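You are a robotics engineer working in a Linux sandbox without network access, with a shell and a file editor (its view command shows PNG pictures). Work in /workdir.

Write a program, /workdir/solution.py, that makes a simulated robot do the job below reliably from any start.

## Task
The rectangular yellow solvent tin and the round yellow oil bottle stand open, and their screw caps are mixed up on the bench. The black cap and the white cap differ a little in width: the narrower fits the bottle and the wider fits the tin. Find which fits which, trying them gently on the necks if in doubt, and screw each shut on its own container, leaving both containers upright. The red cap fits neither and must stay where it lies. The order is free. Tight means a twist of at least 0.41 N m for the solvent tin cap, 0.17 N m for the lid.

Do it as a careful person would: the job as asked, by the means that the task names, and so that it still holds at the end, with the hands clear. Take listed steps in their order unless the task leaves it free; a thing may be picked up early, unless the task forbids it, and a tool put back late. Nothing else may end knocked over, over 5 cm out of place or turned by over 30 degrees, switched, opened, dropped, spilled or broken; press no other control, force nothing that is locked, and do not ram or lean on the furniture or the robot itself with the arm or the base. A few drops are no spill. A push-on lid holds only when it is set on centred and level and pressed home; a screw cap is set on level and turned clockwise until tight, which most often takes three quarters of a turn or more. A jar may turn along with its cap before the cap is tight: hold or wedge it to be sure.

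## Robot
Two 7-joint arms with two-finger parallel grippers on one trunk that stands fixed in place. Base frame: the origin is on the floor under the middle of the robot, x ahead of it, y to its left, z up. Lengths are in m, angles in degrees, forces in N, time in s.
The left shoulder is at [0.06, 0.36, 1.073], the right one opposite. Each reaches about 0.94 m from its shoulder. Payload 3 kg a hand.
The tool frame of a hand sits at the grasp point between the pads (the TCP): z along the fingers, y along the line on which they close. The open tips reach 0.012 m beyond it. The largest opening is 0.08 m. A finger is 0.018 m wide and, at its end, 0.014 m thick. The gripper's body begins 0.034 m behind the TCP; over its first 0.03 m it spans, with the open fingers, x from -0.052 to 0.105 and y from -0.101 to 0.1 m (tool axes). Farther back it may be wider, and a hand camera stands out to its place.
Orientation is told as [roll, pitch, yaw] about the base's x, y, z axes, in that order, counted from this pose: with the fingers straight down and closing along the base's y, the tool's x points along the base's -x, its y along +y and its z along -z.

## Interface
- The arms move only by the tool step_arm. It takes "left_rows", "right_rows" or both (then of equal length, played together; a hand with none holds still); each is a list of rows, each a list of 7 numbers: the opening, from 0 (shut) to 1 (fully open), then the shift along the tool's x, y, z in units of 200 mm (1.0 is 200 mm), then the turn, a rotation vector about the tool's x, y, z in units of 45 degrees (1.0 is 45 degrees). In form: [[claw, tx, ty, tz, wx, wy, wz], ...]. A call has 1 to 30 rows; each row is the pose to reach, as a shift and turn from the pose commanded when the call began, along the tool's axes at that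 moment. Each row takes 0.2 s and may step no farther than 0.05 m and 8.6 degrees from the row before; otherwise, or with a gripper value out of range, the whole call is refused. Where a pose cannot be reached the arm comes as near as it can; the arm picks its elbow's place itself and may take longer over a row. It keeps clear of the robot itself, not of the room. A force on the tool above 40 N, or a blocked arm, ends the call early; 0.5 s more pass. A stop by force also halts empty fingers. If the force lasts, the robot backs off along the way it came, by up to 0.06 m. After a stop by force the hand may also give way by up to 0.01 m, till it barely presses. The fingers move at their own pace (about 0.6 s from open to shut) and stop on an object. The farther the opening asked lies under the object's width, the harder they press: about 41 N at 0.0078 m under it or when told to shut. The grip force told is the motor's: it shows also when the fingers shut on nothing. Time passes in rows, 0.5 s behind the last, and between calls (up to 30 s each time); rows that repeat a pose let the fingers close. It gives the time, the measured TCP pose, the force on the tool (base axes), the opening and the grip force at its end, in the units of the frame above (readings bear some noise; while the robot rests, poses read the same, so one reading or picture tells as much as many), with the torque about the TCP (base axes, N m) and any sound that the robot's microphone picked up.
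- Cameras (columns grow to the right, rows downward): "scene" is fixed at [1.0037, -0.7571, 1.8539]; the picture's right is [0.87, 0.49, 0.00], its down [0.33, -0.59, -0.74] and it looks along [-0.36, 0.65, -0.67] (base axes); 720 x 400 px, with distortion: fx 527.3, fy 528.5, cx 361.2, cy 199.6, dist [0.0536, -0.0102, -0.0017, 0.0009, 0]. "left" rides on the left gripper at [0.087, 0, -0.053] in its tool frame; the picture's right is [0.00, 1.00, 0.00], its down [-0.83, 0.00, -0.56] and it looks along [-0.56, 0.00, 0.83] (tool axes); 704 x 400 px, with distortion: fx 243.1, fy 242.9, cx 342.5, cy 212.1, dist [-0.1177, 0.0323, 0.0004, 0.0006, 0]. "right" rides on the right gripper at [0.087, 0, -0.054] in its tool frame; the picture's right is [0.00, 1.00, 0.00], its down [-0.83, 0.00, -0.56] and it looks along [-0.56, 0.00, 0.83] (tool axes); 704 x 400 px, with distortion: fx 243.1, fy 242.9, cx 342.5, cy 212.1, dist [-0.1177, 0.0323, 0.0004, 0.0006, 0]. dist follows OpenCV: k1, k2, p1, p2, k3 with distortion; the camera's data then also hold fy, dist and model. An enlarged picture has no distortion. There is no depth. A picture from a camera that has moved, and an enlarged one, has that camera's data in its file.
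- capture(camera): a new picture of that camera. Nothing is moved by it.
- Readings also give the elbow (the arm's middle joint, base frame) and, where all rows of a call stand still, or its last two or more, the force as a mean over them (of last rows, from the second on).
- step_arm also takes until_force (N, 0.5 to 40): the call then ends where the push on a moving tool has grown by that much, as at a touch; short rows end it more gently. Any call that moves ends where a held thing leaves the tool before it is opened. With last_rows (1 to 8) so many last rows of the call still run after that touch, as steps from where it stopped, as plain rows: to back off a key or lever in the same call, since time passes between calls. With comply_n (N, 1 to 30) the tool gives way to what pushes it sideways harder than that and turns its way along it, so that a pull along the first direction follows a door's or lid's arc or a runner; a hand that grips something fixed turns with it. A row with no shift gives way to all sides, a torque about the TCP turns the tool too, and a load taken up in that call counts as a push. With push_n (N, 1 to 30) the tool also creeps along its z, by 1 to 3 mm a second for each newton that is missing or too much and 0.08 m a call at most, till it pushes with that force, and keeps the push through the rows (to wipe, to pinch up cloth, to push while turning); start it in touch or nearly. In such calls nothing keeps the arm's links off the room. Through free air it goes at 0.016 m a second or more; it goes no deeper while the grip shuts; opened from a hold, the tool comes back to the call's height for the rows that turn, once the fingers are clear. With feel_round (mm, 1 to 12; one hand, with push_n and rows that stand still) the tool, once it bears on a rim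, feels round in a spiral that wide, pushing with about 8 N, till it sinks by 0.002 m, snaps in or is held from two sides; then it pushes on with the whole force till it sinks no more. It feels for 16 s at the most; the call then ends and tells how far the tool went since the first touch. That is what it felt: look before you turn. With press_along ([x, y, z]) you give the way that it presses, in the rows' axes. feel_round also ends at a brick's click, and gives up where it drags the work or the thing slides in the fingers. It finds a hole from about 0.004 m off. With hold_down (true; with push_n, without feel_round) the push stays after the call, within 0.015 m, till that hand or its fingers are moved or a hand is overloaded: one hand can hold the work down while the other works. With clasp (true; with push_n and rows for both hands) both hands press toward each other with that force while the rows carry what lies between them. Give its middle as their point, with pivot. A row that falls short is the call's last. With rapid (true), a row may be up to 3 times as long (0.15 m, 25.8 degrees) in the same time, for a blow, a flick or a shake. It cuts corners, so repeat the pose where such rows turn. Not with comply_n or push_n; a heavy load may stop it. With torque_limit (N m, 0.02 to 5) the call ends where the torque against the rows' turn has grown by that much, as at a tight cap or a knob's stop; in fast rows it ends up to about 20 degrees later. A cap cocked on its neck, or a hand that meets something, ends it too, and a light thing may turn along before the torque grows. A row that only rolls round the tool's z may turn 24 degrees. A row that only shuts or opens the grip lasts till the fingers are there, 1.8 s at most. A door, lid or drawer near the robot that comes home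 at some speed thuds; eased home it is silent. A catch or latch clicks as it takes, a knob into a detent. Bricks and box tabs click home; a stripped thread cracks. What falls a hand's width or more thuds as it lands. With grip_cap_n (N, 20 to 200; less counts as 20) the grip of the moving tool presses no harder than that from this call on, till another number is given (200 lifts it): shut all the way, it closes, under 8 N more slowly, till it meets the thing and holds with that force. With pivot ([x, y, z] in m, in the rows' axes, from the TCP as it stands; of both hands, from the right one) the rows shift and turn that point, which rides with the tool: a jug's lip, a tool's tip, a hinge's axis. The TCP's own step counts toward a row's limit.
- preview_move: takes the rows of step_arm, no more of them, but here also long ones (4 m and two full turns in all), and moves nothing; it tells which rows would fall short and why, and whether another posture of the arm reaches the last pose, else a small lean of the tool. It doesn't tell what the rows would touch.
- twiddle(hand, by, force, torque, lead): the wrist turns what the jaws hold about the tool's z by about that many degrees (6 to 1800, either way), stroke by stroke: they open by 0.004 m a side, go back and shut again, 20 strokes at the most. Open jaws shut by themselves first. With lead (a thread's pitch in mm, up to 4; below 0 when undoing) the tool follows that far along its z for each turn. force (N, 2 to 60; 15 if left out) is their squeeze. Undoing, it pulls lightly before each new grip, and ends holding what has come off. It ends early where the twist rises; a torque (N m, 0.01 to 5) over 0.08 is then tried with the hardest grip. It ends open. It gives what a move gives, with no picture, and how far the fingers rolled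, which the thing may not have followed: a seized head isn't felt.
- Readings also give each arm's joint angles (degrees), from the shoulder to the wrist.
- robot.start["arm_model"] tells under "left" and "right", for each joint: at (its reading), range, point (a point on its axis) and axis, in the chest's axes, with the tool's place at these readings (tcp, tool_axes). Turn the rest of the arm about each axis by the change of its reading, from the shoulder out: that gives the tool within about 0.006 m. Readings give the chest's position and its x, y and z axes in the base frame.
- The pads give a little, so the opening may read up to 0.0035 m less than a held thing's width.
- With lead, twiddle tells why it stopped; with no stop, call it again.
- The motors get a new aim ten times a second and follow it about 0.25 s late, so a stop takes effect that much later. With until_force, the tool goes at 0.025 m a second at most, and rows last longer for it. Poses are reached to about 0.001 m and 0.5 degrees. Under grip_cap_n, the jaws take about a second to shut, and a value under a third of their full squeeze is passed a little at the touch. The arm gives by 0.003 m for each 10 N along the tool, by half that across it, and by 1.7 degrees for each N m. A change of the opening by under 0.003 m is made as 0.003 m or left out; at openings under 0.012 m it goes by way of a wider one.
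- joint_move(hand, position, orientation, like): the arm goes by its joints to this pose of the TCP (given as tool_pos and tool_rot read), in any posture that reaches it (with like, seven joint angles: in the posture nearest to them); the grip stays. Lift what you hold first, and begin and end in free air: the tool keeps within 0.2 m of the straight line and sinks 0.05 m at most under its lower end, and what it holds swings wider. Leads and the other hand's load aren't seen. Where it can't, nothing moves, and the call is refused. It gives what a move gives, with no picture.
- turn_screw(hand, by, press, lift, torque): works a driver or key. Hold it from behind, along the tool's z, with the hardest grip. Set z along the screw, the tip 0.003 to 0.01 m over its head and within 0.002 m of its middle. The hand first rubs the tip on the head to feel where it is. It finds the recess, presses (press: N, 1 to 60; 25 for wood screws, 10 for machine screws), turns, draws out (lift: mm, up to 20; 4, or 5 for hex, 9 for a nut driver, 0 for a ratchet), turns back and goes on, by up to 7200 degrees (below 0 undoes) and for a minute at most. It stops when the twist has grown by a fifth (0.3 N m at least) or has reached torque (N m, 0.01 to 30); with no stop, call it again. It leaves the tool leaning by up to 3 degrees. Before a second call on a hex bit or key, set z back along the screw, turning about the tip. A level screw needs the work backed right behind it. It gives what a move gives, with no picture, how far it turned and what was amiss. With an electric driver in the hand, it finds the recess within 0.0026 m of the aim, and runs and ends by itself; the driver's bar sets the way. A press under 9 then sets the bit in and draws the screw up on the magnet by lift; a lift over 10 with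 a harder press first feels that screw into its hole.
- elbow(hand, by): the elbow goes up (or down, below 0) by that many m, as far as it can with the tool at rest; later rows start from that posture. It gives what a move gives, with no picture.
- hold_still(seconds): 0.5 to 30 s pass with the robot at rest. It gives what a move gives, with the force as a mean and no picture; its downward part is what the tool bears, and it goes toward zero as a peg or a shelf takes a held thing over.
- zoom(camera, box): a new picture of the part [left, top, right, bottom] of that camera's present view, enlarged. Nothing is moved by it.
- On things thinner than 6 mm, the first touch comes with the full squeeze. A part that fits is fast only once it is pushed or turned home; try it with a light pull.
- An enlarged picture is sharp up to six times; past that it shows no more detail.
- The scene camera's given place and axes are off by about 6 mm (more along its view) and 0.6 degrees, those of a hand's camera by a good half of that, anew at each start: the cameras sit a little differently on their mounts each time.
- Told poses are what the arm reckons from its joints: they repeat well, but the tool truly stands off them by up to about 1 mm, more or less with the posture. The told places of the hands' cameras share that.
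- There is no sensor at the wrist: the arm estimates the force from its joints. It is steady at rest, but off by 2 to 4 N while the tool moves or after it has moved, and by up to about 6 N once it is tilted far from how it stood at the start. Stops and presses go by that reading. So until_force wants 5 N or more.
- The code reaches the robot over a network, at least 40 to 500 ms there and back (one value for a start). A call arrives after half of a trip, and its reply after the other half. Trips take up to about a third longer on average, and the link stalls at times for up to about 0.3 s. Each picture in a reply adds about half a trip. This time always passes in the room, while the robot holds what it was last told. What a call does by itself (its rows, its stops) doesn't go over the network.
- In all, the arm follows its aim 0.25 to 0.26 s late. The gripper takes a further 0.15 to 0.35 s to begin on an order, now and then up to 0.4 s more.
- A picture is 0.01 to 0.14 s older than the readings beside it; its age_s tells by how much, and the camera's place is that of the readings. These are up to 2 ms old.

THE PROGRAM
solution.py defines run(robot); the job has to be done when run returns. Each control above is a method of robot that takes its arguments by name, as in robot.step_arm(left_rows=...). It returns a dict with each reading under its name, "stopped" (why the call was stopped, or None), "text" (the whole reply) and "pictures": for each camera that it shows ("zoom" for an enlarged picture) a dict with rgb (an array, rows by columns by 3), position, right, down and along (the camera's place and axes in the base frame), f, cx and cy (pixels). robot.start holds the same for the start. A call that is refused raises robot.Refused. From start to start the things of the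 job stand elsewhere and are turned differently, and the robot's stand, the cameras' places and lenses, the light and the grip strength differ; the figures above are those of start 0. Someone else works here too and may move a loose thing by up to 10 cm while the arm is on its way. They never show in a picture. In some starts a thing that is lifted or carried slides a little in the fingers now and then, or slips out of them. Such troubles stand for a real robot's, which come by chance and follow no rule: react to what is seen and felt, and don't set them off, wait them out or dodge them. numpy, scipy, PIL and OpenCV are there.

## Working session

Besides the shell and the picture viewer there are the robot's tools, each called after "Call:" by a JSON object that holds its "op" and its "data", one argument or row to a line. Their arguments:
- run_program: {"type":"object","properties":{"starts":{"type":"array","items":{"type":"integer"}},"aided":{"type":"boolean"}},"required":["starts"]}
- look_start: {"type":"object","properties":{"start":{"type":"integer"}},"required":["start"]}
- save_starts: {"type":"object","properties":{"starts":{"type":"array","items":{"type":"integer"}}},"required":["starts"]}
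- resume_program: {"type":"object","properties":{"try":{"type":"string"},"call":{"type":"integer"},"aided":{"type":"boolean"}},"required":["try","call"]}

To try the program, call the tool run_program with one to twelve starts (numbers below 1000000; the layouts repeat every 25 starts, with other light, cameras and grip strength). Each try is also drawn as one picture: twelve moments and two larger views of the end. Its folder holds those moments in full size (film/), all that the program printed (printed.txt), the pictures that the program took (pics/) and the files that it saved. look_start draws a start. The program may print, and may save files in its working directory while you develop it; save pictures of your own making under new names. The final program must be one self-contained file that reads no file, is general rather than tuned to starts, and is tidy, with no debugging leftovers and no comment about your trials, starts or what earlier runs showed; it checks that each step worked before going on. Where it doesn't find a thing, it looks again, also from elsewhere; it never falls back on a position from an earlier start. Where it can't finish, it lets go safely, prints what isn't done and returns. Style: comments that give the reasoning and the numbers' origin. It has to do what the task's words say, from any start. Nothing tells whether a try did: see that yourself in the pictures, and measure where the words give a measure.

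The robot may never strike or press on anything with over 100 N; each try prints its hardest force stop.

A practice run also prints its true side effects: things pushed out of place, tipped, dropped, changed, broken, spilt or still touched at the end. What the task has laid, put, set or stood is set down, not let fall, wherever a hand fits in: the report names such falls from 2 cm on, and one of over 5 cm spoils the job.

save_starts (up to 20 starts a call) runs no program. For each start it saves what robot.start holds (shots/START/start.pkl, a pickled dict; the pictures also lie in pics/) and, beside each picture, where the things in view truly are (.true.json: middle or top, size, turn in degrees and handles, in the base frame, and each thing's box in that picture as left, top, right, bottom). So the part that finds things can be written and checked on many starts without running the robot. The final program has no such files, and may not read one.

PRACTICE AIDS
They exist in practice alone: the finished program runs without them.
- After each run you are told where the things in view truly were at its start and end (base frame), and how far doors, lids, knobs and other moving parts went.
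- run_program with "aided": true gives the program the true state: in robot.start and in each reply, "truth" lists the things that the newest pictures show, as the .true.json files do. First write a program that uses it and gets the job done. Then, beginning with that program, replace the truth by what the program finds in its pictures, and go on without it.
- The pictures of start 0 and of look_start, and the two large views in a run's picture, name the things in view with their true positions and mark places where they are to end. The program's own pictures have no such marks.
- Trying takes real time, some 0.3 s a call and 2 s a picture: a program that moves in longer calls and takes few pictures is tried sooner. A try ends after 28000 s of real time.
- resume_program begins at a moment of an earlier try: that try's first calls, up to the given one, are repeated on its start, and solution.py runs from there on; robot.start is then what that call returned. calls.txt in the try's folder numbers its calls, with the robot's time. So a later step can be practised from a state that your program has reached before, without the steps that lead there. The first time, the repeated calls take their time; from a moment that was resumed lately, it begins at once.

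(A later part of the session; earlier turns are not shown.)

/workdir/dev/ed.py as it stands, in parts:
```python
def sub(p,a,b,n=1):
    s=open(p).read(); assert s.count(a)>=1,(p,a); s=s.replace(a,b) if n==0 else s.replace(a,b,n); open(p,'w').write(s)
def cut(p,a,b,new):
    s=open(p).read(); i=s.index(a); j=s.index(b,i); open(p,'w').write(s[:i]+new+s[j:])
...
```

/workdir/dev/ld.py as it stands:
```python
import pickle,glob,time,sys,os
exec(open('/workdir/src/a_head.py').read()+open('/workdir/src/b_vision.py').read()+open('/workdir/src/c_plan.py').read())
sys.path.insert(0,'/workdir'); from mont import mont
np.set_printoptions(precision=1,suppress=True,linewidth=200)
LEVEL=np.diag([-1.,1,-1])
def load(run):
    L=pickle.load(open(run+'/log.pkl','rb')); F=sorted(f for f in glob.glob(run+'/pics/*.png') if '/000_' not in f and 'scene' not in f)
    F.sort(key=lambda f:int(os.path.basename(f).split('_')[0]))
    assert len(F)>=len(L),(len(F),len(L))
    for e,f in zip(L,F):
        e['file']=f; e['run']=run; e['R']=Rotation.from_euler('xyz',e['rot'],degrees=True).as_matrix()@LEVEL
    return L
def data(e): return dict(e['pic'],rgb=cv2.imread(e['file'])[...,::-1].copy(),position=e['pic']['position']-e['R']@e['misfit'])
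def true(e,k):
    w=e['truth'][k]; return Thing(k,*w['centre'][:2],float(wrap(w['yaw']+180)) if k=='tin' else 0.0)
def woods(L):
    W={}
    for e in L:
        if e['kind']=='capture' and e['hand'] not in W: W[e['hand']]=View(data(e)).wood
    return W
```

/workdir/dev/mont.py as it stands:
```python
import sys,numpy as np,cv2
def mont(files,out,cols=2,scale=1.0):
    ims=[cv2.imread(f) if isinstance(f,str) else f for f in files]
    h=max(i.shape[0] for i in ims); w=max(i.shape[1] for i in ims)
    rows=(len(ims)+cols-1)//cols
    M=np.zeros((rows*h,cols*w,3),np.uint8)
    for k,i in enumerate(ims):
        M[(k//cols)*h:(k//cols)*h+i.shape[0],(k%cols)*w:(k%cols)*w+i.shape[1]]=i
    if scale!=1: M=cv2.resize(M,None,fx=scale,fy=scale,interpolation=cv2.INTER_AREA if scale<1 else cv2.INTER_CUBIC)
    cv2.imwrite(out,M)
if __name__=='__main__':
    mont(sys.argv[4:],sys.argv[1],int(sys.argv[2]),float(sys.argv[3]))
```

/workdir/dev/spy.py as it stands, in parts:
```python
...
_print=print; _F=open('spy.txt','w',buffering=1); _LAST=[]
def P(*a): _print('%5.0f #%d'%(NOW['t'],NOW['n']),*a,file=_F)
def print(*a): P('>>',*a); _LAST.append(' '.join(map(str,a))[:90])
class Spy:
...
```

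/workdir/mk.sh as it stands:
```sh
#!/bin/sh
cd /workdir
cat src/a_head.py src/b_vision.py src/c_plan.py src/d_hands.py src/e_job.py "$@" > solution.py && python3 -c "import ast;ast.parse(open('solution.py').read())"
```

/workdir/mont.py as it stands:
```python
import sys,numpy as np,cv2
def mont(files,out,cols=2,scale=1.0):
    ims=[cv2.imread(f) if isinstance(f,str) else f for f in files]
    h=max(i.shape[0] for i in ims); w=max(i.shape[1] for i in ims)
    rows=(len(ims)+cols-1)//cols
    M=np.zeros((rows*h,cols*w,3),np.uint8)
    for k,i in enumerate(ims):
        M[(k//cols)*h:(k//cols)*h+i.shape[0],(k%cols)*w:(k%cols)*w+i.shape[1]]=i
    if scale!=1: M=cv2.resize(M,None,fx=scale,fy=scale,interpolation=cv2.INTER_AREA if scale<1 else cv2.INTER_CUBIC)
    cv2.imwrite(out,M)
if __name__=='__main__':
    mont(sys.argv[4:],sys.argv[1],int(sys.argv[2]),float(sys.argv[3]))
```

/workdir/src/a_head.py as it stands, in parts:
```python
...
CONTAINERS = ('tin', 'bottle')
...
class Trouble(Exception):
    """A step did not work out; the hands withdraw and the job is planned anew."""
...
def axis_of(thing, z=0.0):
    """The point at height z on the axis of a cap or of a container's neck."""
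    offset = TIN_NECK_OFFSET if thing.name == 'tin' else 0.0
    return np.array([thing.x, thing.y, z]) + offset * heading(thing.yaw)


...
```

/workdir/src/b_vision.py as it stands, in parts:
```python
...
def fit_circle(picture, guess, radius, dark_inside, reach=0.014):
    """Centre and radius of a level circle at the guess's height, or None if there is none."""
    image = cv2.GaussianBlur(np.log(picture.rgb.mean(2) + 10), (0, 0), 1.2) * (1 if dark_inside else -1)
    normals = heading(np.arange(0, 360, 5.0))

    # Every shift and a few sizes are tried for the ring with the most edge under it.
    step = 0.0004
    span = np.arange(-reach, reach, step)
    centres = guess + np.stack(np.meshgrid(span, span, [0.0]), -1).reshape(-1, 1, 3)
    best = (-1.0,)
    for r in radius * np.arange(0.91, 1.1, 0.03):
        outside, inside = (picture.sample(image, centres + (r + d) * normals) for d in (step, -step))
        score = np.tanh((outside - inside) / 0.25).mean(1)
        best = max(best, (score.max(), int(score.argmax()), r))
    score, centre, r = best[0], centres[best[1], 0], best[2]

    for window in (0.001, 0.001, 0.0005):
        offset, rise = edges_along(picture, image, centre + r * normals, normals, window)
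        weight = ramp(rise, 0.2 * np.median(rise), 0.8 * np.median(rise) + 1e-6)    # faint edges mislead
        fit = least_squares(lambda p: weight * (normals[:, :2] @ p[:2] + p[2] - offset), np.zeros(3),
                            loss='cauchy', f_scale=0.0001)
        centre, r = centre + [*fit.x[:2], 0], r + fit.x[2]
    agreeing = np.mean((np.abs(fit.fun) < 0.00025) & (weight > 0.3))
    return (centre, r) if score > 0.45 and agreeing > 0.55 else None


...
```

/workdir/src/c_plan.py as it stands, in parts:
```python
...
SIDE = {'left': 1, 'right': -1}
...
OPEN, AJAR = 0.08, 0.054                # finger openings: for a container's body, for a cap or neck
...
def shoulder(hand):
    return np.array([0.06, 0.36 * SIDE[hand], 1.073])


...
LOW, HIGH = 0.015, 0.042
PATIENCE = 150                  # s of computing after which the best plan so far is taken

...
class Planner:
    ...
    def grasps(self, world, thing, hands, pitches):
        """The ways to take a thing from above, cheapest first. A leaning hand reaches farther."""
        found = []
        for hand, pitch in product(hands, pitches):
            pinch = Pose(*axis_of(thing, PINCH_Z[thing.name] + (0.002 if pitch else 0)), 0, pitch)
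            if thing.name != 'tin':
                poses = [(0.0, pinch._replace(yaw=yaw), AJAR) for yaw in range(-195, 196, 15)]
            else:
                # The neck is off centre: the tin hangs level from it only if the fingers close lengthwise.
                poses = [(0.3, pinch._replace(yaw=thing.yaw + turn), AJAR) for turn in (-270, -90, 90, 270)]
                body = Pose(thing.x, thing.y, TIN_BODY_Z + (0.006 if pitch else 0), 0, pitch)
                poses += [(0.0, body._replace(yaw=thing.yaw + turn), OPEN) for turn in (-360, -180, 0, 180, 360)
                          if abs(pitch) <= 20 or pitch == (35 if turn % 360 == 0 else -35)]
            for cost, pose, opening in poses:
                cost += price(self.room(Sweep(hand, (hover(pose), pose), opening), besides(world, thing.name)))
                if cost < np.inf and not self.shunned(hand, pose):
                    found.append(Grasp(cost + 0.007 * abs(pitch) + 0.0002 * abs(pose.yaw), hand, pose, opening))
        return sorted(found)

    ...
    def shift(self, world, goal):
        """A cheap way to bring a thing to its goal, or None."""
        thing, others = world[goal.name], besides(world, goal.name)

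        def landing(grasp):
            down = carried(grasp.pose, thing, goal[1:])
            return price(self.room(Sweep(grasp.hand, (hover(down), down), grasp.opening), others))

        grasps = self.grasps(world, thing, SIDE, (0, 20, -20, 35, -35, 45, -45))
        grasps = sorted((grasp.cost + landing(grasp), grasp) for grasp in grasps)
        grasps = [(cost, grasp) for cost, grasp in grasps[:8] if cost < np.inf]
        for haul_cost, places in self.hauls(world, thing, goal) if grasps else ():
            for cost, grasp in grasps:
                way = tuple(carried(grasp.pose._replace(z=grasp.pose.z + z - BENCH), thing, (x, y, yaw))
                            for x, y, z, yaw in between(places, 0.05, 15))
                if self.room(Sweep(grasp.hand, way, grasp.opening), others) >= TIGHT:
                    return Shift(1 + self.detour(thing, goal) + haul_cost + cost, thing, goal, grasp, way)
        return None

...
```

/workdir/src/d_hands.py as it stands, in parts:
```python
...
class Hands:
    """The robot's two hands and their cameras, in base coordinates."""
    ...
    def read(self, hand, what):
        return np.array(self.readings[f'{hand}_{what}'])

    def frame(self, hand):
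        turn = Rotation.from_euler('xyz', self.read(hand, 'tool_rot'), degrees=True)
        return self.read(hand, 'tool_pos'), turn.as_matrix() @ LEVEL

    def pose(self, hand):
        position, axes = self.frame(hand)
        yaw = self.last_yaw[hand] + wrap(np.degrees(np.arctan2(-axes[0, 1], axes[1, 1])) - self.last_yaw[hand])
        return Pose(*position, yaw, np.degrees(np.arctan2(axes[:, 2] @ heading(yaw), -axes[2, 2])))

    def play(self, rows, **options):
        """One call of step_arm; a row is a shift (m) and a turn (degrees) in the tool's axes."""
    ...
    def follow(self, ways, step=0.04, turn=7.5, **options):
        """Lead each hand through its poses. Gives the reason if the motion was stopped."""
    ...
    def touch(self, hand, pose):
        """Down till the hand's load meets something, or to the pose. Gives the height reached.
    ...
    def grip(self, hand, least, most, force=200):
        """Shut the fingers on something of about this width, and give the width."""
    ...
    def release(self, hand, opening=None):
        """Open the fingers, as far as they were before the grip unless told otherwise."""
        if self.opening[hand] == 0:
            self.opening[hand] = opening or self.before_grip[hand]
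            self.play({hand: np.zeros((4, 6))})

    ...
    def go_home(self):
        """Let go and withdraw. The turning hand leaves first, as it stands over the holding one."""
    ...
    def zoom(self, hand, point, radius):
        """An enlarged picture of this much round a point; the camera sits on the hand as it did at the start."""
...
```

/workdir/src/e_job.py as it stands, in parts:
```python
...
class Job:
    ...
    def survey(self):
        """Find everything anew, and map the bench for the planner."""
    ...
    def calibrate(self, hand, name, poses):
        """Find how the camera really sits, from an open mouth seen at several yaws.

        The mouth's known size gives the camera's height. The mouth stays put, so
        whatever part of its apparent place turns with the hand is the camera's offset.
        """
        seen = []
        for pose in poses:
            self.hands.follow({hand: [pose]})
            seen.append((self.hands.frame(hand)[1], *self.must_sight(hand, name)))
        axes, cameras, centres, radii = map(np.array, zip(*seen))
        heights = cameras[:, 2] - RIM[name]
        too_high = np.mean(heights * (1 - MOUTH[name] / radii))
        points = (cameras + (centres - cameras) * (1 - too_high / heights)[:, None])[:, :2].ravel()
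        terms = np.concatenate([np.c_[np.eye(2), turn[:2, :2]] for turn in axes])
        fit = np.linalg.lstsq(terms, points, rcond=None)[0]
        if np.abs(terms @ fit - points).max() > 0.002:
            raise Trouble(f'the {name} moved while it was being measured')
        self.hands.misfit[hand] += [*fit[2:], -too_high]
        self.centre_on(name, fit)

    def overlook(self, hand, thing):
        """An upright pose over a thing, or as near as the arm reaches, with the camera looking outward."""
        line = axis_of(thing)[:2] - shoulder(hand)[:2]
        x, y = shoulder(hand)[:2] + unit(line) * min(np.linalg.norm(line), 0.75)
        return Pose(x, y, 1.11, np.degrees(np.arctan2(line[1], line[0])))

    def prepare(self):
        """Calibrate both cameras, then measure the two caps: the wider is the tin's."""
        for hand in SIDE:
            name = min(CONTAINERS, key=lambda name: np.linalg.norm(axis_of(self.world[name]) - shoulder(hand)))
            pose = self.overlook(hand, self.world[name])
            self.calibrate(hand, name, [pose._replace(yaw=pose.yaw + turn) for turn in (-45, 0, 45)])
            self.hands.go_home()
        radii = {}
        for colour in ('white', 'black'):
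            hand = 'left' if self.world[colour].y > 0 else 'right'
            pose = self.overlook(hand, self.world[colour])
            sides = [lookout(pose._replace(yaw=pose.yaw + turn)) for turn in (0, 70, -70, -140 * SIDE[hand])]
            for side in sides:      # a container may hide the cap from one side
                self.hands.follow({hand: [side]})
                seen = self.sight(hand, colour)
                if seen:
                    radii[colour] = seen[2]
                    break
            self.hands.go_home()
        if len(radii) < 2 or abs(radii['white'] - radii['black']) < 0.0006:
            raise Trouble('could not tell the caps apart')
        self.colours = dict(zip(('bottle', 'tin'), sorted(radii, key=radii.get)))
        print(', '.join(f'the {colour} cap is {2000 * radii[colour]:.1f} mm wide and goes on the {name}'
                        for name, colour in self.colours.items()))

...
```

Call:
{"op": "resume_program", "data": {
  "try": "021_start4",
  "call": 161,
  "aided": true
}}

```text
start 4: the program ran to its end; ended at 363 s after 36 calls; force stops 0; side effects: lemon oil/cap is still touched; picture: runs/024_start4/film.png
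truly, at the start (base frame, m): yellow solvent tin middle [0.81, 0.087, 0.951], turned -88.0 degrees; lemon oil bottle middle [0.753, -0.023, 0.934], turned -100.0 degrees; solvent tin cap middle [0.7, -0.171, 0.867], turned -90.0 degrees; lid middle [0.7, 0.249, 0.868], turned -90.0 degrees; small glass jar middle [0.71, -0.4, 0.895], turned -90.0 degrees; lid middle [0.67, 0.029, 0.871], turned -90.0 degrees
truly, at the end (base frame, m): yellow solvent tin middle [0.81, 0.087, 0.951], turned -88.0 degrees; lemon oil bottle middle [0.669, -0.059, 0.935], turned -100.0 degrees; lid middle [0.669, -0.058, 1.004], turned -75.0 degrees; lid middle [0.67, 0.029, 0.871], turned -90.0 degrees; solvent tin cap middle [0.7, -0.171, 0.867], turned -90.0 degrees; small glass jar middle [0.71, -0.4, 0.895], turned -90.0 degrees; brown canvas cloth middle [0.948, 0.223, 0.866], its own corners [[0.916, 0.305, 0.866], [0.9, 0.155, 0.866], [0.978, 0.143, 0.866], [0.992, 0.291, 0.866]], 100% lying open; top tool chest drawer middle [0.799, -0.33, 0.692], slid to 0.0 (shut 0.0, open 0.375)
truly, parts that move: top tool chest drawer slides from 0 (shut) to 375 (open) mm: 0 at the start, 0 to 0 on the way, 0 at the end; second tool chest drawer slides from 0 (shut) to 375 (open) mm: 0 at the start, 0 to 0 on the way, 0 at the end
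 312 [ 0.1 -0.1  0.1] 0 -75.0 0.0541 [-0.6 -1.1  0. ] 
Pose(x=np.float64(0.6691), y=np.float64(-0.0509), z=np.float64(1.0031), yaw=np.float64(-0.30000000000001137), pitch=np.float64(-0.09999999999999999))
open 0 318 [-0.  -0.2  0.1] 0 -75.0 0.0439 [-0.4 -0.7  0.6] 
open 1 324 [ 0.  -0.3  0.1] 0 -75.0 0.0435 [-0.2 -0.2  0.5] 
open 2 329 [ 0.2  0.1 -0.2] 0 -75.0 0.0439 [ 0.  -1.   0.7] 
open 3 334 [ 0.3 -0.8 -0.1] 0 -75.0 0.0439 [-0.2 -0.8  0.9] 
open 4 340 [ 0.6 -2.4 -0.2] 0 -75.0 0.0442 [-0.7 -1.2  1.3] 
open 5 345 [-0.4 -2.2  0.3] 0 -75.0 0.0442 [-0.6 -0.9  2.3] 
open 6 351 [ 0.9 -1.2  0.2] 0 -75.0 0.0442 [-1.5 -1.   1.1] 
open 7 363 [ 0.3 -7.  -0.7] 2 -75.0 0.0439 [ 0.3 -1.5  1.1]
```

```bash
cd /workdir; cat > dev/r2.py <<'EOF'

def run(robot):
    np.set_printoptions(precision=4,suppress=True,linewidth=200)
    H=Hands.__new__(Hands); H.robot=robot; H.readings=robot.start; H.opening={'left':OPEN,'right':AJAR}; H.before_grip={'left':AJAR,'right':AJAR}; H.last_yaw={'left':0,'right':0}
    hand='right'
    def st(tag=''):
        o=robot.capture(camera='right'); p,R=H.frame(hand)
        T=[t for t in o['truth'] if t['name'] in('lid',) and t['centre'][2]>0.9]
        d=(np.array(T[0]['centre'])-p)@R*1000
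        print(tag,'%.0f'%H.readings['t'],d.round(1),T[0]['tilt'],T[0]['yaw'],H.read(hand,'opening'),H.read(hand,'ft_force'),(H.readings['stopped'] or '')[:20])
        return d,T[0]['centre']
    d,c=st(); p=H.pose(hand)
    for k,z in enumerate([1.009]*6+[1.007]*6+[1.005]*6+[1.003]*6):
        q=p._replace(x=c[0],y=c[1],yaw=p.yaw+[0,5,10,15,20,25][k%6],z=z)
        H.follow({hand:[q]},step=0.004)
        H.grip(hand,0,1)
        H.follow({hand:[q._replace(z=q.z+0.015)]},step=0.004)
        H.touch(hand,q._replace(z=q.z-0.004))
        H.release(hand,0.044); d,c=st('open %.3f'%z)
        if abs(d[1])>5: break
EOF
./mk.sh dev/r2.py
```

```text
(no output)
```

Call:
{"op": "resume_program", "data": {
  "try": "021_start4",
  "call": 161,
  "aided": true
}}

```text
start 4: the program ran to its end; ended at 384 s after 43 calls; force stops 0; side effects: none; picture: runs/025_start4/film.png
truly, at the start (base frame, m): yellow solvent tin middle [0.81, 0.087, 0.951], turned -88.0 degrees; lemon oil bottle middle [0.753, -0.023, 0.934], turned -100.0 degrees; solvent tin cap middle [0.7, -0.171, 0.867], turned -90.0 degrees; lid middle [0.7, 0.249, 0.868], turned -90.0 degrees; small glass jar middle [0.71, -0.4, 0.895], turned -90.0 degrees; lid middle [0.67, 0.029, 0.871], turned -90.0 degrees
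truly, at the end (base frame, m): yellow solvent tin middle [0.81, 0.087, 0.951], turned -88.0 degrees; lemon oil bottle middle [0.668, -0.043, 0.934], turned -100.0 degrees; lid middle [0.668, -0.043, 1.003], turned -75.0 degrees; lid middle [0.67, 0.029, 0.871], turned -90.0 degrees; solvent tin cap middle [0.7, -0.171, 0.867], turned -90.0 degrees; small glass jar middle [0.71, -0.4, 0.895], turned -90.0 degrees; brown canvas cloth middle [0.948, 0.223, 0.866], its own corners [[0.916, 0.305, 0.866], [0.9, 0.155, 0.866], [0.978, 0.143, 0.866], [0.992, 0.291, 0.866]], 100% lying open; top tool chest drawer middle [0.799, -0.33, 0.692], slid to 0.0 (shut 0.0, open 0.375)
truly, parts that move: top tool chest drawer slides from 0 (shut) to 375 (open) mm: 0 at the start, 0 to 0 on the way, 0 at the end
 312 [ 0.1 -0.1  0.1] 0 -75.0 0.0541 [-0.6 -1.1  0. ] 
open 1.009 325 [-0.8 -0.1  5.2] 0 -75.0 0.0435 [-0.1 -0.6  0.5] 
open 1.009 337 [0. 0. 6.] 0 -75.0 0.0435 [-0.2 -1.   1.8] 
open 1.009 348 [-0.3 -0.6  6.3] 0 -75.0 0.0439 [-0.6 -1.3  0.7] 
open 1.009 360 [-0.2  0.1  5.8] 0 -75.0 0.0439 [-0.4 -1.   0.7] 
open 1.009 371 [0.  1.2 5.9] 0 -75.0 0.0439 [-0.5 -2.4  0.8] 
open 1.009 383 [-1.   7.3  6.6] 0 -75.0 0.0435 [-0.1 -0.9  0.6]
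```

```bash
cd /workdir; cat > dev/r2.py <<'EOF'

def run(robot):
    np.set_printoptions(precision=4,suppress=True,linewidth=200)
    H=Hands.__new__(Hands); H.robot=robot; H.readings=robot.start; H.opening={'left':OPEN,'right':AJAR}; H.before_grip={'left':AJAR,'right':AJAR}; H.last_yaw={'left':0,'right':0}
    hand='right'
    def st():
        T=[t for t in robot.capture(camera='right')['truth'] if t['name'] in('lid',) and t['centre'][2]>0.9]
        p,R=H.frame(hand)
        return (np.array(T[0]['centre'])-p)@R*1000,T[0]['centre']
    d,c=st(); p=H.pose(hand)
    for k in range(40):
        z=[1.003,1.007][k%2]
        q=p._replace(x=c[0],y=c[1],yaw=p.yaw+[0,5,10,15,20,25,2,-3,-7,-12][k//2%10],z=z)
        H.follow({hand:[q]},step=0.004)
        w=H.grip(hand,0,1,20); f=H.read(hand,'finger_force')
        H.follow({hand:[q._replace(z=q.z+0.015)]},step=0.004)
        H.touch(hand,q._replace(z=q.z-0.004))
        H.release(hand,0.044); d,c=st(); print('%.1f/%.0f:%.1f'%(w*1000,f,d[1]),end=' ')
        if abs(d[1])>5: break
EOF
./mk.sh dev/r2.py
```

```text
(no output)
```

Call:
{"op": "resume_program", "data": {
  "try": "021_start4",
  "call": 161,
  "aided": true
}}

```text
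start 4: the program ran to its end; ended at 327 s after 8 calls; force stops 0; side effects: lemon oil/cap is still touched; picture: runs/026_start4/film.png
truly, at the start (base frame, m): yellow solvent tin middle [0.81, 0.087, 0.951], turned -88.0 degrees; lemon oil bottle middle [0.753, -0.023, 0.934], turned -100.0 degrees; solvent tin cap middle [0.7, -0.171, 0.867], turned -90.0 degrees; lid middle [0.7, 0.249, 0.868], turned -90.0 degrees; small glass jar middle [0.71, -0.4, 0.895], turned -90.0 degrees; lid middle [0.67, 0.029, 0.871], turned -90.0 degrees
truly, at the end (base frame, m): yellow solvent tin middle [0.81, 0.087, 0.951], turned -88.0 degrees; lemon oil bottle middle [0.669, -0.042, 0.934], turned -101.0 degrees; lid middle [0.668, -0.042, 1.004], turned -76.0 degrees; lid middle [0.67, 0.029, 0.871], turned -90.0 degrees; solvent tin cap middle [0.7, -0.171, 0.867], turned -90.0 degrees; small glass jar middle [0.71, -0.4, 0.895], turned -90.0 degrees; brown canvas cloth middle [0.948, 0.223, 0.866], its own corners [[0.916, 0.305, 0.866], [0.9, 0.155, 0.866], [0.978, 0.143, 0.866], [0.992, 0.291, 0.866]], 100% lying open; top tool chest drawer middle [0.799, -0.33, 0.692], slid to 0.0 (shut 0.0, open 0.375)
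truly, parts that move: top tool chest drawer slides from 0 (shut) to 375 (open) mm: 0 at the start, 0 to 0 on the way, 0 at the end
28.9/18:8.4
```

```bash
cd /workdir; cat > dev/r2.py <<'EOF'

def run(robot):
    np.set_printoptions(precision=4,suppress=True,linewidth=200)
    H=Hands.__new__(Hands); H.robot=robot; H.readings=robot.start; H.opening={'left':OPEN,'right':0.0}; H.before_grip={'left':AJAR,'right':AJAR}; H.last_yaw={'left':0,'right':0}
    hand='right'
    def st(tag=''):
        o=robot.capture(camera='right'); p,R=H.frame(hand)
        T=[t for t in o['truth'] if t['name'] in('lid',) and t['centre'][2]>0.9]
        print(tag,'%.0f'%H.readings['t'],((np.array(T[0]['centre'])-p)*1000).round(1),T[0]['tilt'],T[0]['yaw'],H.read(hand,'opening'),H.read(hand,'ft_force'),(H.readings['stopped'] or '')[:50])
        return np.array(T[0]['centre'])
    p=H.pose(hand)
    robot.zoom(camera='right',box=[250,260,430,362])
    H.release(hand,0.044); st('open')
    robot.zoom(camera='right',box=[250,260,430,362])
    robot.zoom(camera='right',box=[330,265,436,325])
    for dz in (4,6,8,10,13):
        H.follow({hand:[p._replace(z=p.z-dz/1000)]},step=0.001); st('down %d'%dz)
    robot.zoom(camera='right',box=[250,260,430,362])
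    H.follow({hand:[p._replace(z=p.z+0.01)]},step=0.002); st('up 10')
EOF
./mk.sh dev/r2.py
```

```text
(no output)
```

Call:
{"op": "resume_program", "data": {
  "try": "021_start4",
  "call": 167,
  "aided": true
}}

```text
start 4: the program ran to its end; ended at 351 s after 18 calls; force stops 0; side effects: lemon oil was pushed out of place; picture: runs/027_start4/film.png
truly, at the start (base frame, m): yellow solvent tin middle [0.81, 0.087, 0.951], turned -88.0 degrees; lemon oil bottle middle [0.753, -0.023, 0.934], turned -100.0 degrees; solvent tin cap middle [0.7, -0.171, 0.867], turned -90.0 degrees; lid middle [0.7, 0.249, 0.868], turned -90.0 degrees; small glass jar middle [0.71, -0.4, 0.895], turned -90.0 degrees; lid middle [0.67, 0.029, 0.871], turned -90.0 degrees
truly, at the end (base frame, m): yellow solvent tin middle [0.81, 0.087, 0.951], turned -88.0 degrees; lemon oil bottle middle [0.671, -0.301, 0.934], turned -102.0 degrees; lid middle [0.671, -0.301, 1.003], turned -77.0 degrees; small glass jar middle [0.71, -0.4, 0.895], turned -90.0 degrees; solvent tin cap middle [0.7, -0.171, 0.867], turned -90.0 degrees; spare pickup middle [0.735, -0.5, 0.868], turned -98.0 degrees; top tool chest drawer middle [0.799, -0.33, 0.692], slid to 0.0 (shut 0.0, open 0.375); spare pickup middle [0.795, -0.591, 0.868], turned -78.0 degrees; lid middle [0.67, 0.029, 0.871], turned -90.0 degrees; output jack jig middle [0.94, -0.52, 0.874], turned -80.0 degrees; iron lead middle [1.003, -0.412, 0.867]; soldering iron middle [1.066, -0.36, 0.898], turned 0.0 degrees; iron rest middle [1.04, -0.36, 0.883], turned -90.0 degrees; second tool chest drawer middle [0.799, -0.33, 0.622], slid to 0.0 (shut 0.0, open 0.375); black test probe middle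 [0.843, -0.68, 0.866], turned 0.0 degrees
truly, parts that move: top tool chest drawer slides from 0 (shut) to 375 (open) mm: 0 at the start, 0 to 0 on the way, 0 at the end; second tool chest drawer slides from 0 (shut) to 375 (open) mm: 0 at the start, 0 to 0 on the way, 0 at the end
open 332 [0.9 8.4 1. ] 4 -77.0 0.0435 [-1.  -2.   1.1] 
down 4 336 [0.4 7.5 1.6] 4 -77.0 0.0435 [-1.8 -1.6  7.4] 
down 6 338 [1.  7.7 1.6] 4 -77.0 0.0435 [-1.7 -2.2 17.8] 
down 8 341 [ 3.   0.4 16.4] 0 -77.0 0.0435 [-2.  -2.3  1.7] 
down 10 344 [ 0.7 -0.6  9.9] 0 -77.0 0.0435 [-0.9 -1.9  0.4] 
down 13 346 [ 0.5 -1.  11.8] 0 -77.0 0.0435 [-1.2 -1.3  1.2] 
up 10 350 [  0.9  -0.7 -11.2] 0 -77.0 0.0435 [ 0.5 -2.4 -0.9]
```

```bash
cd /workdir; python3 mont.py v/a.png 2 1.0 $(ls runs/027_start4/pics/*zoom.png | tail -4)
```

```text
(no output)
```

View /workdir/v/a.png

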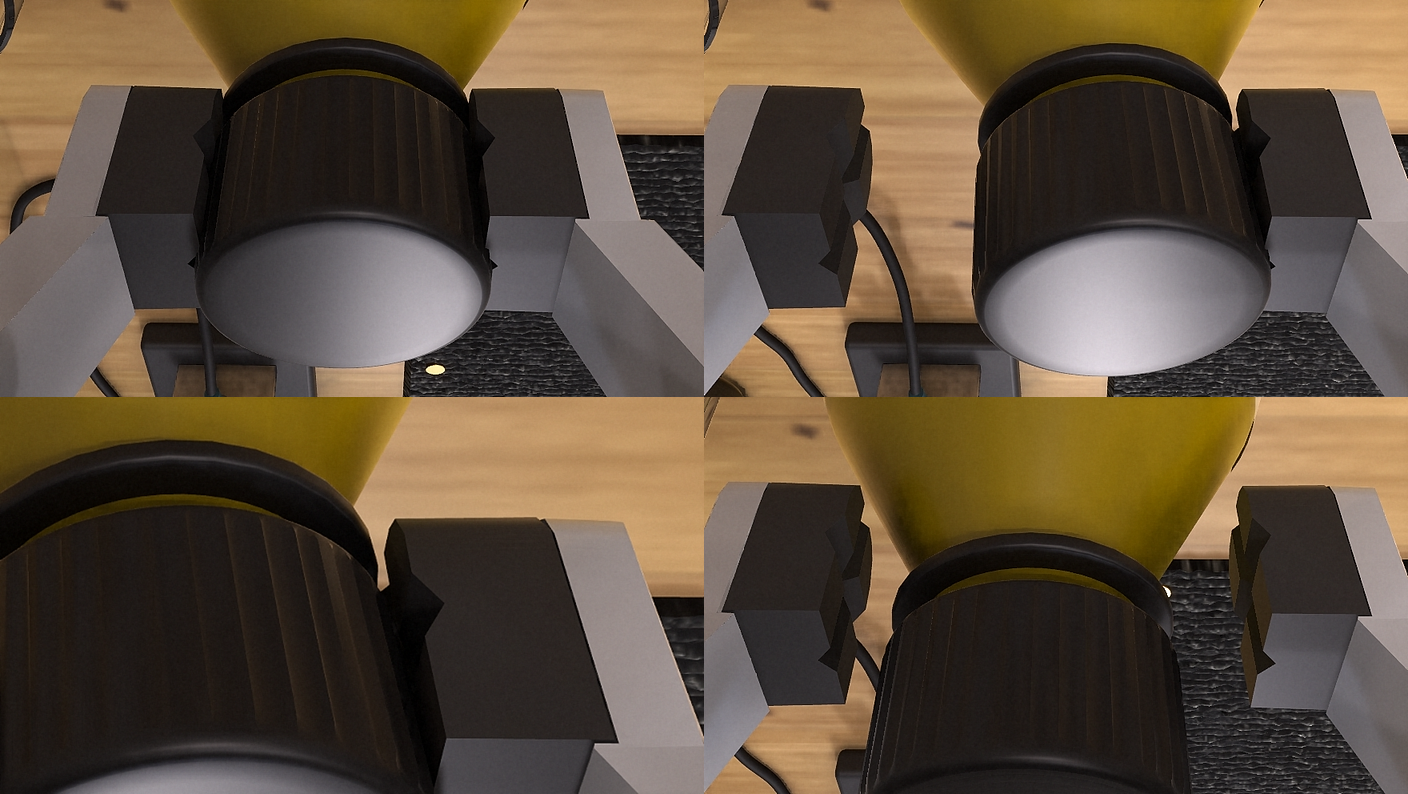

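```bash
cd /workdir; cat > dev/r2.py <<'EOF'

def run(robot):
    np.set_printoptions(precision=4,suppress=True,linewidth=200)
    H=Hands.__new__(Hands); H.robot=robot; H.readings=robot.start; H.opening={'left':OPEN,'right':AJAR}; H.before_grip={'left':AJAR,'right':AJAR}; H.last_yaw={'left':0,'right':0}
    hand='right'
    def st():
        T=[t for t in robot.capture(camera='right')['truth'] if t['name'] in('lid',) and t['centre'][2]>0.9]
        p,R=H.frame(hand)
        return (np.array(T[0]['centre'])-p)@R*1000,T[0]['centre'],T[0]['yaw']
    d,c,w=st(); p=H.pose(hand)
    for z,mode in ((1.003,'pos'),(1.003,'touch'),(1.008,'touch'),(1.012,'touch'),(1.015,'touch')):
      print('\n',z,mode,end=': ')
      for rel in range(0,31,3):
        q=p._replace(x=c[0],y=c[1],yaw=w+75+rel,z=z)
        H.follow({hand:[q]},step=0.004)
        H.grip(hand,0,1)
        H.follow({hand:[q._replace(z=q.z+0.015)]},step=0.004)
        if mode=='touch': H.touch(hand,q._replace(z=q.z-0.004))
        else: H.follow({hand:[q._replace(z=q.z+0.0005)]},step=0.003)
        H.release(hand,0.042); d,c,w=st(); print('%.0f'%d[1],end=' ')
        for k in range(6):
            if abs(d[1])<4: break
            H.follow({hand:[q._replace(z=q.z-0.004-0.002*k)]},step=0.001); d,c,w=st(); print('(%.0f,%.0fN)'%(d[1],H.read(hand,'ft_force')[2]),end=' ')
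        else: return
        if k: H.play({hand:np.zeros((5,6))}); d,c,w=st()
EOF
./mk.sh dev/r2.py
```

```text
(no output)
```

Call:
{"op": "resume_program", "data": {
  "try": "021_start4",
  "call": 161,
  "aided": true
}}

```text
start 4: the program ran to its end; ended at 349 s after 25 calls; force stops 2, the hardest at 41 N; side effects: lemon oil/cap is still touched; picture: runs/028_start4/film.png
truly, at the start (base frame, m): yellow solvent tin middle [0.81, 0.087, 0.951], turned -88.0 degrees; lemon oil bottle middle [0.753, -0.023, 0.934], turned -100.0 degrees; solvent tin cap middle [0.7, -0.171, 0.867], turned -90.0 degrees; lid middle [0.7, 0.249, 0.868], turned -90.0 degrees; small glass jar middle [0.71, -0.4, 0.895], turned -90.0 degrees; lid middle [0.67, 0.029, 0.871], turned -90.0 degrees
truly, at the end (base frame, m): yellow solvent tin middle [0.81, 0.087, 0.951], turned -88.0 degrees; lemon oil bottle middle [0.673, -0.045, 0.935], turned -100.0 degrees; lid middle [0.672, -0.043, 1.004], turned -75.0 degrees; lid middle [0.67, 0.029, 0.871], turned -90.0 degrees; solvent tin cap middle [0.7, -0.171, 0.867], turned -90.0 degrees; small glass jar middle [0.71, -0.4, 0.895], turned -90.0 degrees; brown canvas cloth middle [0.948, 0.223, 0.866], its own corners [[0.916, 0.305, 0.866], [0.9, 0.155, 0.866], [0.978, 0.143, 0.866], [0.992, 0.291, 0.866]], 100% lying open; top tool chest drawer middle [0.799, -0.33, 0.692], slid to 0.0 (shut 0.0, open 0.375)
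truly, parts that move: top tool chest drawer slides from 0 (shut) to 375 (open) mm: 0 at the start, 0 to 0 on the way, 0 at the end

 1.003 pos: -1 7 (8,9N) (8,18N) (7,33N) (7,5N) (7,24N) (8,6N)
```

```bash
cd /workdir; cat > dev/r2.py <<'EOF'

def run(robot):
    np.set_printoptions(precision=4,suppress=True,linewidth=200)
    H=Hands.__new__(Hands); H.robot=robot; H.readings=robot.start; H.opening={'left':OPEN,'right':AJAR}; H.before_grip={'left':AJAR,'right':AJAR}; H.last_yaw={'left':0,'right':0}
    hand='right'
    def st():
        T=[t for t in robot.capture(camera='right')['truth'] if t['name'] in('lid',) and t['centre'][2]>0.9]
        p,R=H.frame(hand)
        return (np.array(T[0]['centre'])-p)@R*1000,T[0]['centre'],T[0]['yaw'],T[0]['tilt']
    d,c,w,_=st(); p=H.pose(hand)
    for z,pitch in ((1.004,20),(1.004,12),(1.004,-20),(1.008,0)):
      print('\n',z,pitch,end=': ')
      for rel in range(-3,31,2):
        q=p._replace(x=c[0],y=c[1],yaw=w+75+rel,z=z,pitch=pitch)
        H.follow({hand:[q]},step=0.004)
        g=H.grip(hand,0,1)
        H.follow({hand:[q._replace(z=q.z+0.015)]},step=0.004); g2=H.read(hand,'opening'); tl=st()[3]
        H.touch(hand,q._replace(z=q.z-0.004))
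        H.release(hand,0.042); d,c,w,_=st(); print('%.1f/%.1f/%d°:%.0f'%(g*1000,g2*1000,tl,d[1]),end=' ')
        if abs(d[1])>4: return
EOF
./mk.sh dev/r2.py
```

```text
(no output)
```

Call:
{"op": "resume_program", "data": {
  "try": "021_start4",
  "call": 161,
  "aided": true
}}

```text
start 4: the program ran to its end; ended at 1012 s after 458 calls; force stops 0; side effects: lemon oil/cap is still touched; picture: runs/029_start4/film.png
truly, at the start (base frame, m): yellow solvent tin middle [0.81, 0.087, 0.951], turned -88.0 degrees; lemon oil bottle middle [0.753, -0.023, 0.934], turned -100.0 degrees; solvent tin cap middle [0.7, -0.171, 0.867], turned -90.0 degrees; lid middle [0.7, 0.249, 0.868], turned -90.0 degrees; small glass jar middle [0.71, -0.4, 0.895], turned -90.0 degrees; lid middle [0.67, 0.029, 0.871], turned -90.0 degrees
truly, at the end (base frame, m): yellow solvent tin middle [0.81, 0.087, 0.951], turned -88.0 degrees; lemon oil bottle middle [0.685, -0.032, 0.934], turned -104.0 degrees; lid middle [0.685, -0.032, 1.004], turned -79.0 degrees; lid middle [0.67, 0.029, 0.871], turned -90.0 degrees; solvent tin cap middle [0.7, -0.171, 0.867], turned -90.0 degrees; brown canvas cloth middle [0.948, 0.223, 0.866], its own corners [[0.916, 0.305, 0.866], [0.9, 0.155, 0.866], [0.978, 0.143, 0.866], [0.992, 0.291, 0.866]], 100% lying open; small glass jar middle [0.71, -0.4, 0.895], turned -90.0 degrees; guitar body middle [1.083, 0.141, 0.893], turned -90.0 degrees
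truly, parts that move: top tool chest drawer slides from 0 (shut) to 375 (open) mm: 0 at the start, 0 to 0 on the way, 0 at the end

 1.004 20: 28.9/28.9/0°:0 28.9/28.6/1°:-1 28.9/28.9/0°:-1 28.9/28.6/1°:-1 28.9/28.9/0°:0 29.2/29.2/0°:0 28.9/28.9/0°:-0 29.2/29.2/0°:1 29.2/29.2/0°:-2 29.2/29.2/0°:0 29.2/29.2/0°:1 29.2/29.2/0°:0 28.9/28.9/0°:0 28.9/28.9/1°:1 28.9/28.6/0°:1 28.9/28.9/1°:-1 28.9/28.9/1°:-1 
 1.004 12: 28.9/28.9/0°:0 28.9/28.9/1°:1 28.9/28.9/0°:-1 28.9/28.9/0°:2 28.9/28.9/0°:1 28.9/28.9/0°:-0 28.9/28.6/1°:-2 28.9/28.9/0°:1 29.2/29.2/0°:1 29.2/29.2/0°:1 29.2/29.2/0°:1 28.9/29.2/0°:1 28.9/28.9/1°:-0 28.9/28.9/1°:0 28.9/28.9/0°:0 28.6/28.6/0°:1 28.9/28.9/1°:1 
 1.004 -20: 28.9/28.9/0°:-0 28.9/28.9/1°:-1 28.9/28.9/0°:-1 28.6/28.6/1°:0 28.9/28.9/0°:1 28.9/28.9/0°:1 28.9/28.9/0°:1 29.2/29.2/0°:1 29.2/29.2/0°:1 29.2/28.6/0°:2 29.2/28.9/0°:-0 29.2/29.2/0°:-0 29.2/30.3/1°:4 28.9/28.9/0°:-0 28.9/28.9/0°:1 28.6/28.6/1°:1 28.9/28.9/0°:1 
 1.008 0: 28.9/28.9/1°:0 28.6/28.6/0°:-0 28.6/28.6/0°:0 28.6/28.6/0°:0 28.6/28.6/0°:0 28.9/28.9/0°:-0 28.9/28.9/0°:-6
```

```bash
cd /workdir; cat dev/ed.py; python3 - <<'EOF'
exec(open('dev/ed.py').read())
sub(C,"""                poses = [(0.3, pinch._replace(yaw=thing.yaw + turn), AJAR) for turn in (-270, -90, 90, 270)]
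""","""                poses = [(0.3, pinch._replace(yaw=thing.yaw + turn), AJAR) for turn in (-270, -90, 90, 270) if pitch]
""")
sub(C,"""        grasps = self.grasps(world, thing, SIDE, (0, 20, -20, 35, -35, 45, -45))
""","""        grasps = self.grasps(world, thing, SIDE, (0,) * (thing.name == 'tin') + LEANS)
""")
sub(C,"""PATIENCE = 150 ""","""# An upright cap or neck can wedge in the groove that runs along each pad, and then hangs on one finger
# when the hand opens. So what is to be set down free is pinched by a leaning hand, across the groove.
LEANS = (12, -12, 20, -20, 35, -35, 45, -45)
PATIENCE = 150 """)
EOF
head -30 runs/021_start5/spy.txt | cut -c1-200
python3 - <<'EOF'
import os; os.chdir('/workdir')
exec(open('dev/ld.py').read())
L=load('runs/021_start5'); Z=[e for e in L if e['kind']=='zoom'][:8]
for e in Z: print(e['n'],e['hand'],e['pos'],e['rot'],e['misfit']*1000,e['world']['tin'],e['truth']['tin']['centre'],e['truth']['tin']['yaw'])
mont([cv2.imread(e['file']) for e in Z[:6]],'v/a.png',3,0.6)
EOF
```

```text
def sub(p,a,b,n=1):
    s=open(p).read(); assert s.count(a)>=1,(p,a); s=s.replace(a,b) if n==0 else s.replace(a,b,n); open(p,'w').write(s)
def cut(p,a,b,new):
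    s=open(p).read(); i=s.index(a); j=s.index(b,i); open(p,'w').write(s[:i]+new+s[j:])
A,B,C,D,E,S=['/workdir/'+x for x in('src/a_head.py','src/b_vision.py','src/c_plan.py','src/d_hands.py','src/e_job.py','dev/spy.py')]
   10 #7 survey tin:5.9,1.9,1° bot:-0.7,-1.1 whi:0.0,-2.4 bla:-0.7,-2.8 red:-2.5,-2.3
   13 #9    sight l tin ('2.3,-3.4,1°', 'r12.62')
   16 #11    sight l tin ('4.1,-2.5,1°', 'r12.61')
   18 #13    sight l tin ('4.5,-0.2,1°', 'r12.60')
   18 #13   calib left tin [  4.7  -0.7 -10. ] -0.2,0.2,1°
   25 #16    sight r tin None
   25 #17    sight r tin None
   25 #17 >> Starting over: the tin is not where it was
   40 #25 survey tin:-0.2,0.2,1° bot:-0.7,-0.2 whi:0.0,1.5 bla:-0.4,-2.4 red:-2.2,-0.4
   43 #27    sight l tin ('-0.4,0.4,1°', 'r11.51')
   46 #29    sight l tin ('-0.4,-0.0,1°', 'r11.55')
   48 #31    sight l tin ('-0.4,-0.0,1°', 'r11.55')
   48 #31   calib left tin [ 4.7 -0.9 -9.6] -0.1,0.2,1°
   56 #34    sight r tin None
   56 #35    sight r tin None
   56 #35 >> Starting over: the tin is not where it was
   72 #43 survey tin:-0.1,0.2,1° bot:-0.9,0.6 whi:-0.7,1.5 bla:0.8,-2.7 red:-2.9,1.5
   76 #45    sight l tin ('0.2,0.2,1°', 'r11.60')
   79 #47    sight l tin ('0.4,0.2,1°', 'r11.65')
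   81 #49    sight l tin ('-0.5,0.3,1°', 'r11.56')
   81 #49   calib left tin [ 4.9 -0.4 -9.9] -0.2,-0.1,1°
   93 #53    sight r tin None
   93 #54    sight r tin None
   93 #54 >> Starting over: the tin is not where it was
  108 #62 survey tin:-0.2,-0.1,1° bot:-0.7,-0.2 whi:-0.3,1.2 bla:0.6,-3.5 red:-1.9,-1.0
  112 #64    sight l tin ('-0.6,0.1,1°', 'r11.52')
  114 #66    sight l tin ('0.1,-0.1,1°', 'r11.58')
  116 #68    sight l tin ('0.0,-0.0,1°', 'r11.56')
  116 #68   calib left tin [ 4.7 -0.9 -9.8] -0.1,0.4,1°
  123 #71    sight r tin None
9 left [0.7765, 0.1356, 1.1103] [0.1, 0.1, -62.5] [0. 0. 0.] ('tin', 0.8168750000000004, 0.15187499999998288, -115.0) [0.811, 0.15, 0.951] 64.0
11 left [0.7752, 0.1378, 1.1092] [0.0, 0.0, -17.2] [0. 0. 0.] ('tin', np.float64(0.8133435452420088), np.float64(0.14663986111703203), -115.0) [0.811, 0.15, 0.951] 64.0
13 left [0.776, 0.1359, 1.1099] [0.0, -0.1, 27.6] [0. 0. 0.] ('tin', np.float64(0.8151353663170328), np.float64(0.14751185786024948), -115.0) [0.811, 0.15, 0.951] 64.0
16 right [0.6867, 0.0524, 1.1113] [0.0, 0.1, -11.9] [0. 0. 0.] ('tin', np.float64(0.810763811519622), np.float64(0.15021787854630098), -115.0) [0.811, 0.15, 0.951] 64.0
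17 right [0.6867, 0.0524, 1.1113] [0.0, 0.1, -11.9] [0. 0. 0.] ('tin', np.float64(0.810763811519622), np.float64(0.15021787854630098), -115.0) [0.811, 0.15, 0.951] 64.0
27 left [0.7751, 0.1331, 1.1115] [0.2, 0.0, -62.5] [  4.7  -0.7 -10. ] ('tin', np.float64(0.810763811519622), np.float64(0.15021787854630098), -115.0) [0.811, 0.15, 0.951] 64.0
29 left [0.7746, 0.1336, 1.1097] [0.1, 0.0, -17.7] [  4.7  -0.7 -10. ] ('tin', np.float64(0.8105731349506544), np.float64(0.150397570568834), -115.0) [0.811, 0.15, 0.951] 64.0
31 left [0.7751, 0.1338, 1.1096] [-0.2, 0.2, 27.5] [  4.7  -0.7 -10. ] ('tin', np.float64(0.8106454593153007), np.float64(0.14996720706491906), -115.0) [0.811, 0.15, 0.951] 64.0
```

View /workdir/v/a.png

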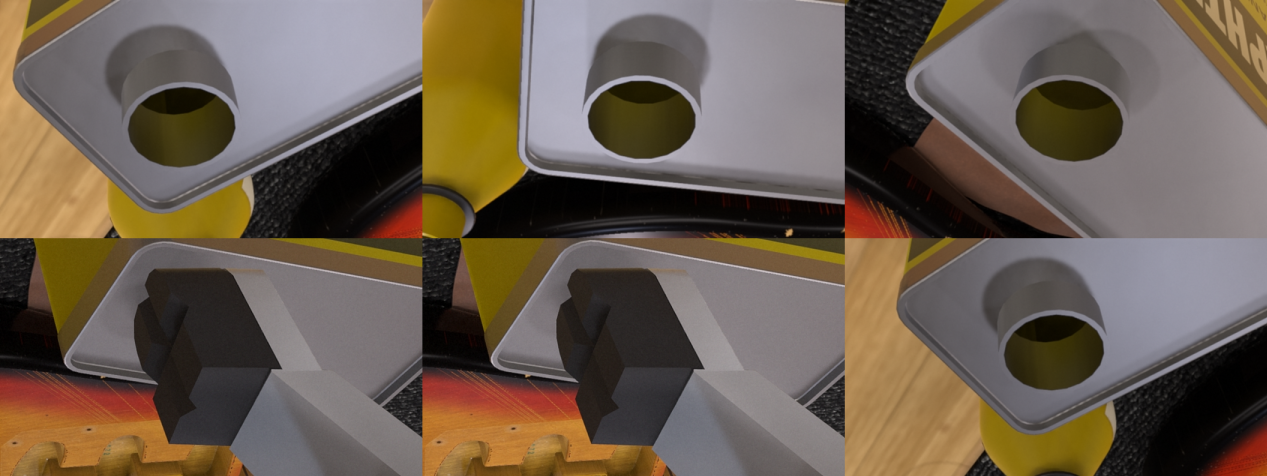

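```bash
cd /workdir; python3 - <<'EOF'
exec(open('dev/ed.py').read())
sub(B,"np.arange(0.91, 1.1, 0.03)","np.arange(0.88, 1.13, 0.03)")
sub(E,"""        if np.abs(terms @ fit - points).max() > 0.002:""","""        if np.abs(terms @ fit - points).max() > 0.004:""")
cut(E,"""        for hand in SIDE:
            name = min(CONTAINERS""","""        radii = {}""","""        for hand in SIDE:
            for name in sorted(CONTAINERS, key=lambda name: np.linalg.norm(axis_of(self.world[name]) - shoulder(hand))):
                pose = self.overlook(hand, self.world[name])
                try:        # a mouth beyond reach shows between the fingers, or well to their side
                    self.calibrate(hand, name, [pose._replace(yaw=pose.yaw + turn) for turn in (-90, 0, 90)])
                    break
                except Trouble as trouble:
                    print('Looking elsewhere:', trouble)
            else:
                raise Trouble(f'could not calibrate the {hand} camera')
            self.hands.go_home()
""")
EOF
cat > dev/r3.py <<'EOF'

def run(robot):
    job=Job(Spy(robot))
    try:
        job.survey(); job.prepare()
        m={h:job.hands.misfit[h].copy() for h in SIDE}
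    except Exception: P(traceback.format_exc())
    _print(_LAST)
    pickle.dump(LOG,open('log.pkl','wb'))
EOF
./mk.sh dev/spy.py dev/r3.py
python3 - <<'EOF'
import json,glob,numpy as np
for s in range(25):
    T={}
    for f in glob.glob(f'/workdir/shots/{s}/**/*.true.json',recursive=True):
        j=json.load(open(f)); j=j if isinstance(j,list) else j.get('things',j)
        for t in j:
            if t['name'] in('yellow solvent tin','lemon oil bottle'): T[t['name']]=t['centre']
    print(s,[round(min(np.hypot(c[0]-0.06,c[1]-0.36*k) for c in T.values())-0.75,2) for k in(1,-1)],end='; ')
EOF
```

```text
0 [np.float64(0.0), np.float64(-0.05)]; 1 [np.float64(-0.12), np.float64(0.01)]; 2 [np.float64(-0.09), np.float64(0.05)]; 3 [np.float64(0.03), np.float64(-0.16)]; 4 [np.float64(0.04), np.float64(0.02)]; 5 [np.float64(0.03), np.float64(0.14)]; 6 [np.float64(-0.01), np.float64(-0.04)]; 7 [np.float64(-0.04), np.float64(-0.02)]; 8 [np.float64(-0.05), np.float64(0.09)]; 9 [np.float64(-0.06), np.float64(-0.09)]; 10 [np.float64(-0.08), np.float64(0.02)]; 11 [np.float64(-0.04), np.float64(-0.09)]; 12 [np.float64(-0.05), np.float64(-0.05)]; 13 [np.float64(-0.06), np.float64(-0.08)]; 14 [np.float64(-0.02), np.float64(0.11)]; 15 [np.float64(0.02), np.float64(-0.17)]; 16 [np.float64(-0.0), np.float64(0.02)]; 17 [np.float64(-0.0), np.float64(0.06)]; 18 [np.float64(-0.07), np.float64(-0.08)]; 19 [np.float64(-0.13), np.float64(-0.09)]; 20 [np.float64(-0.17), np.float64(0.09)]; 21 [np.float64(-0.14), np.float64(-0.03)]; 22 [np.float64(-0.05), np.float64(-0.01)]; 23 [np.float64(0.01), np.float64(-0.01)]; 24 [np.float64(-0.03), np.float64(0.14)]; 
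```

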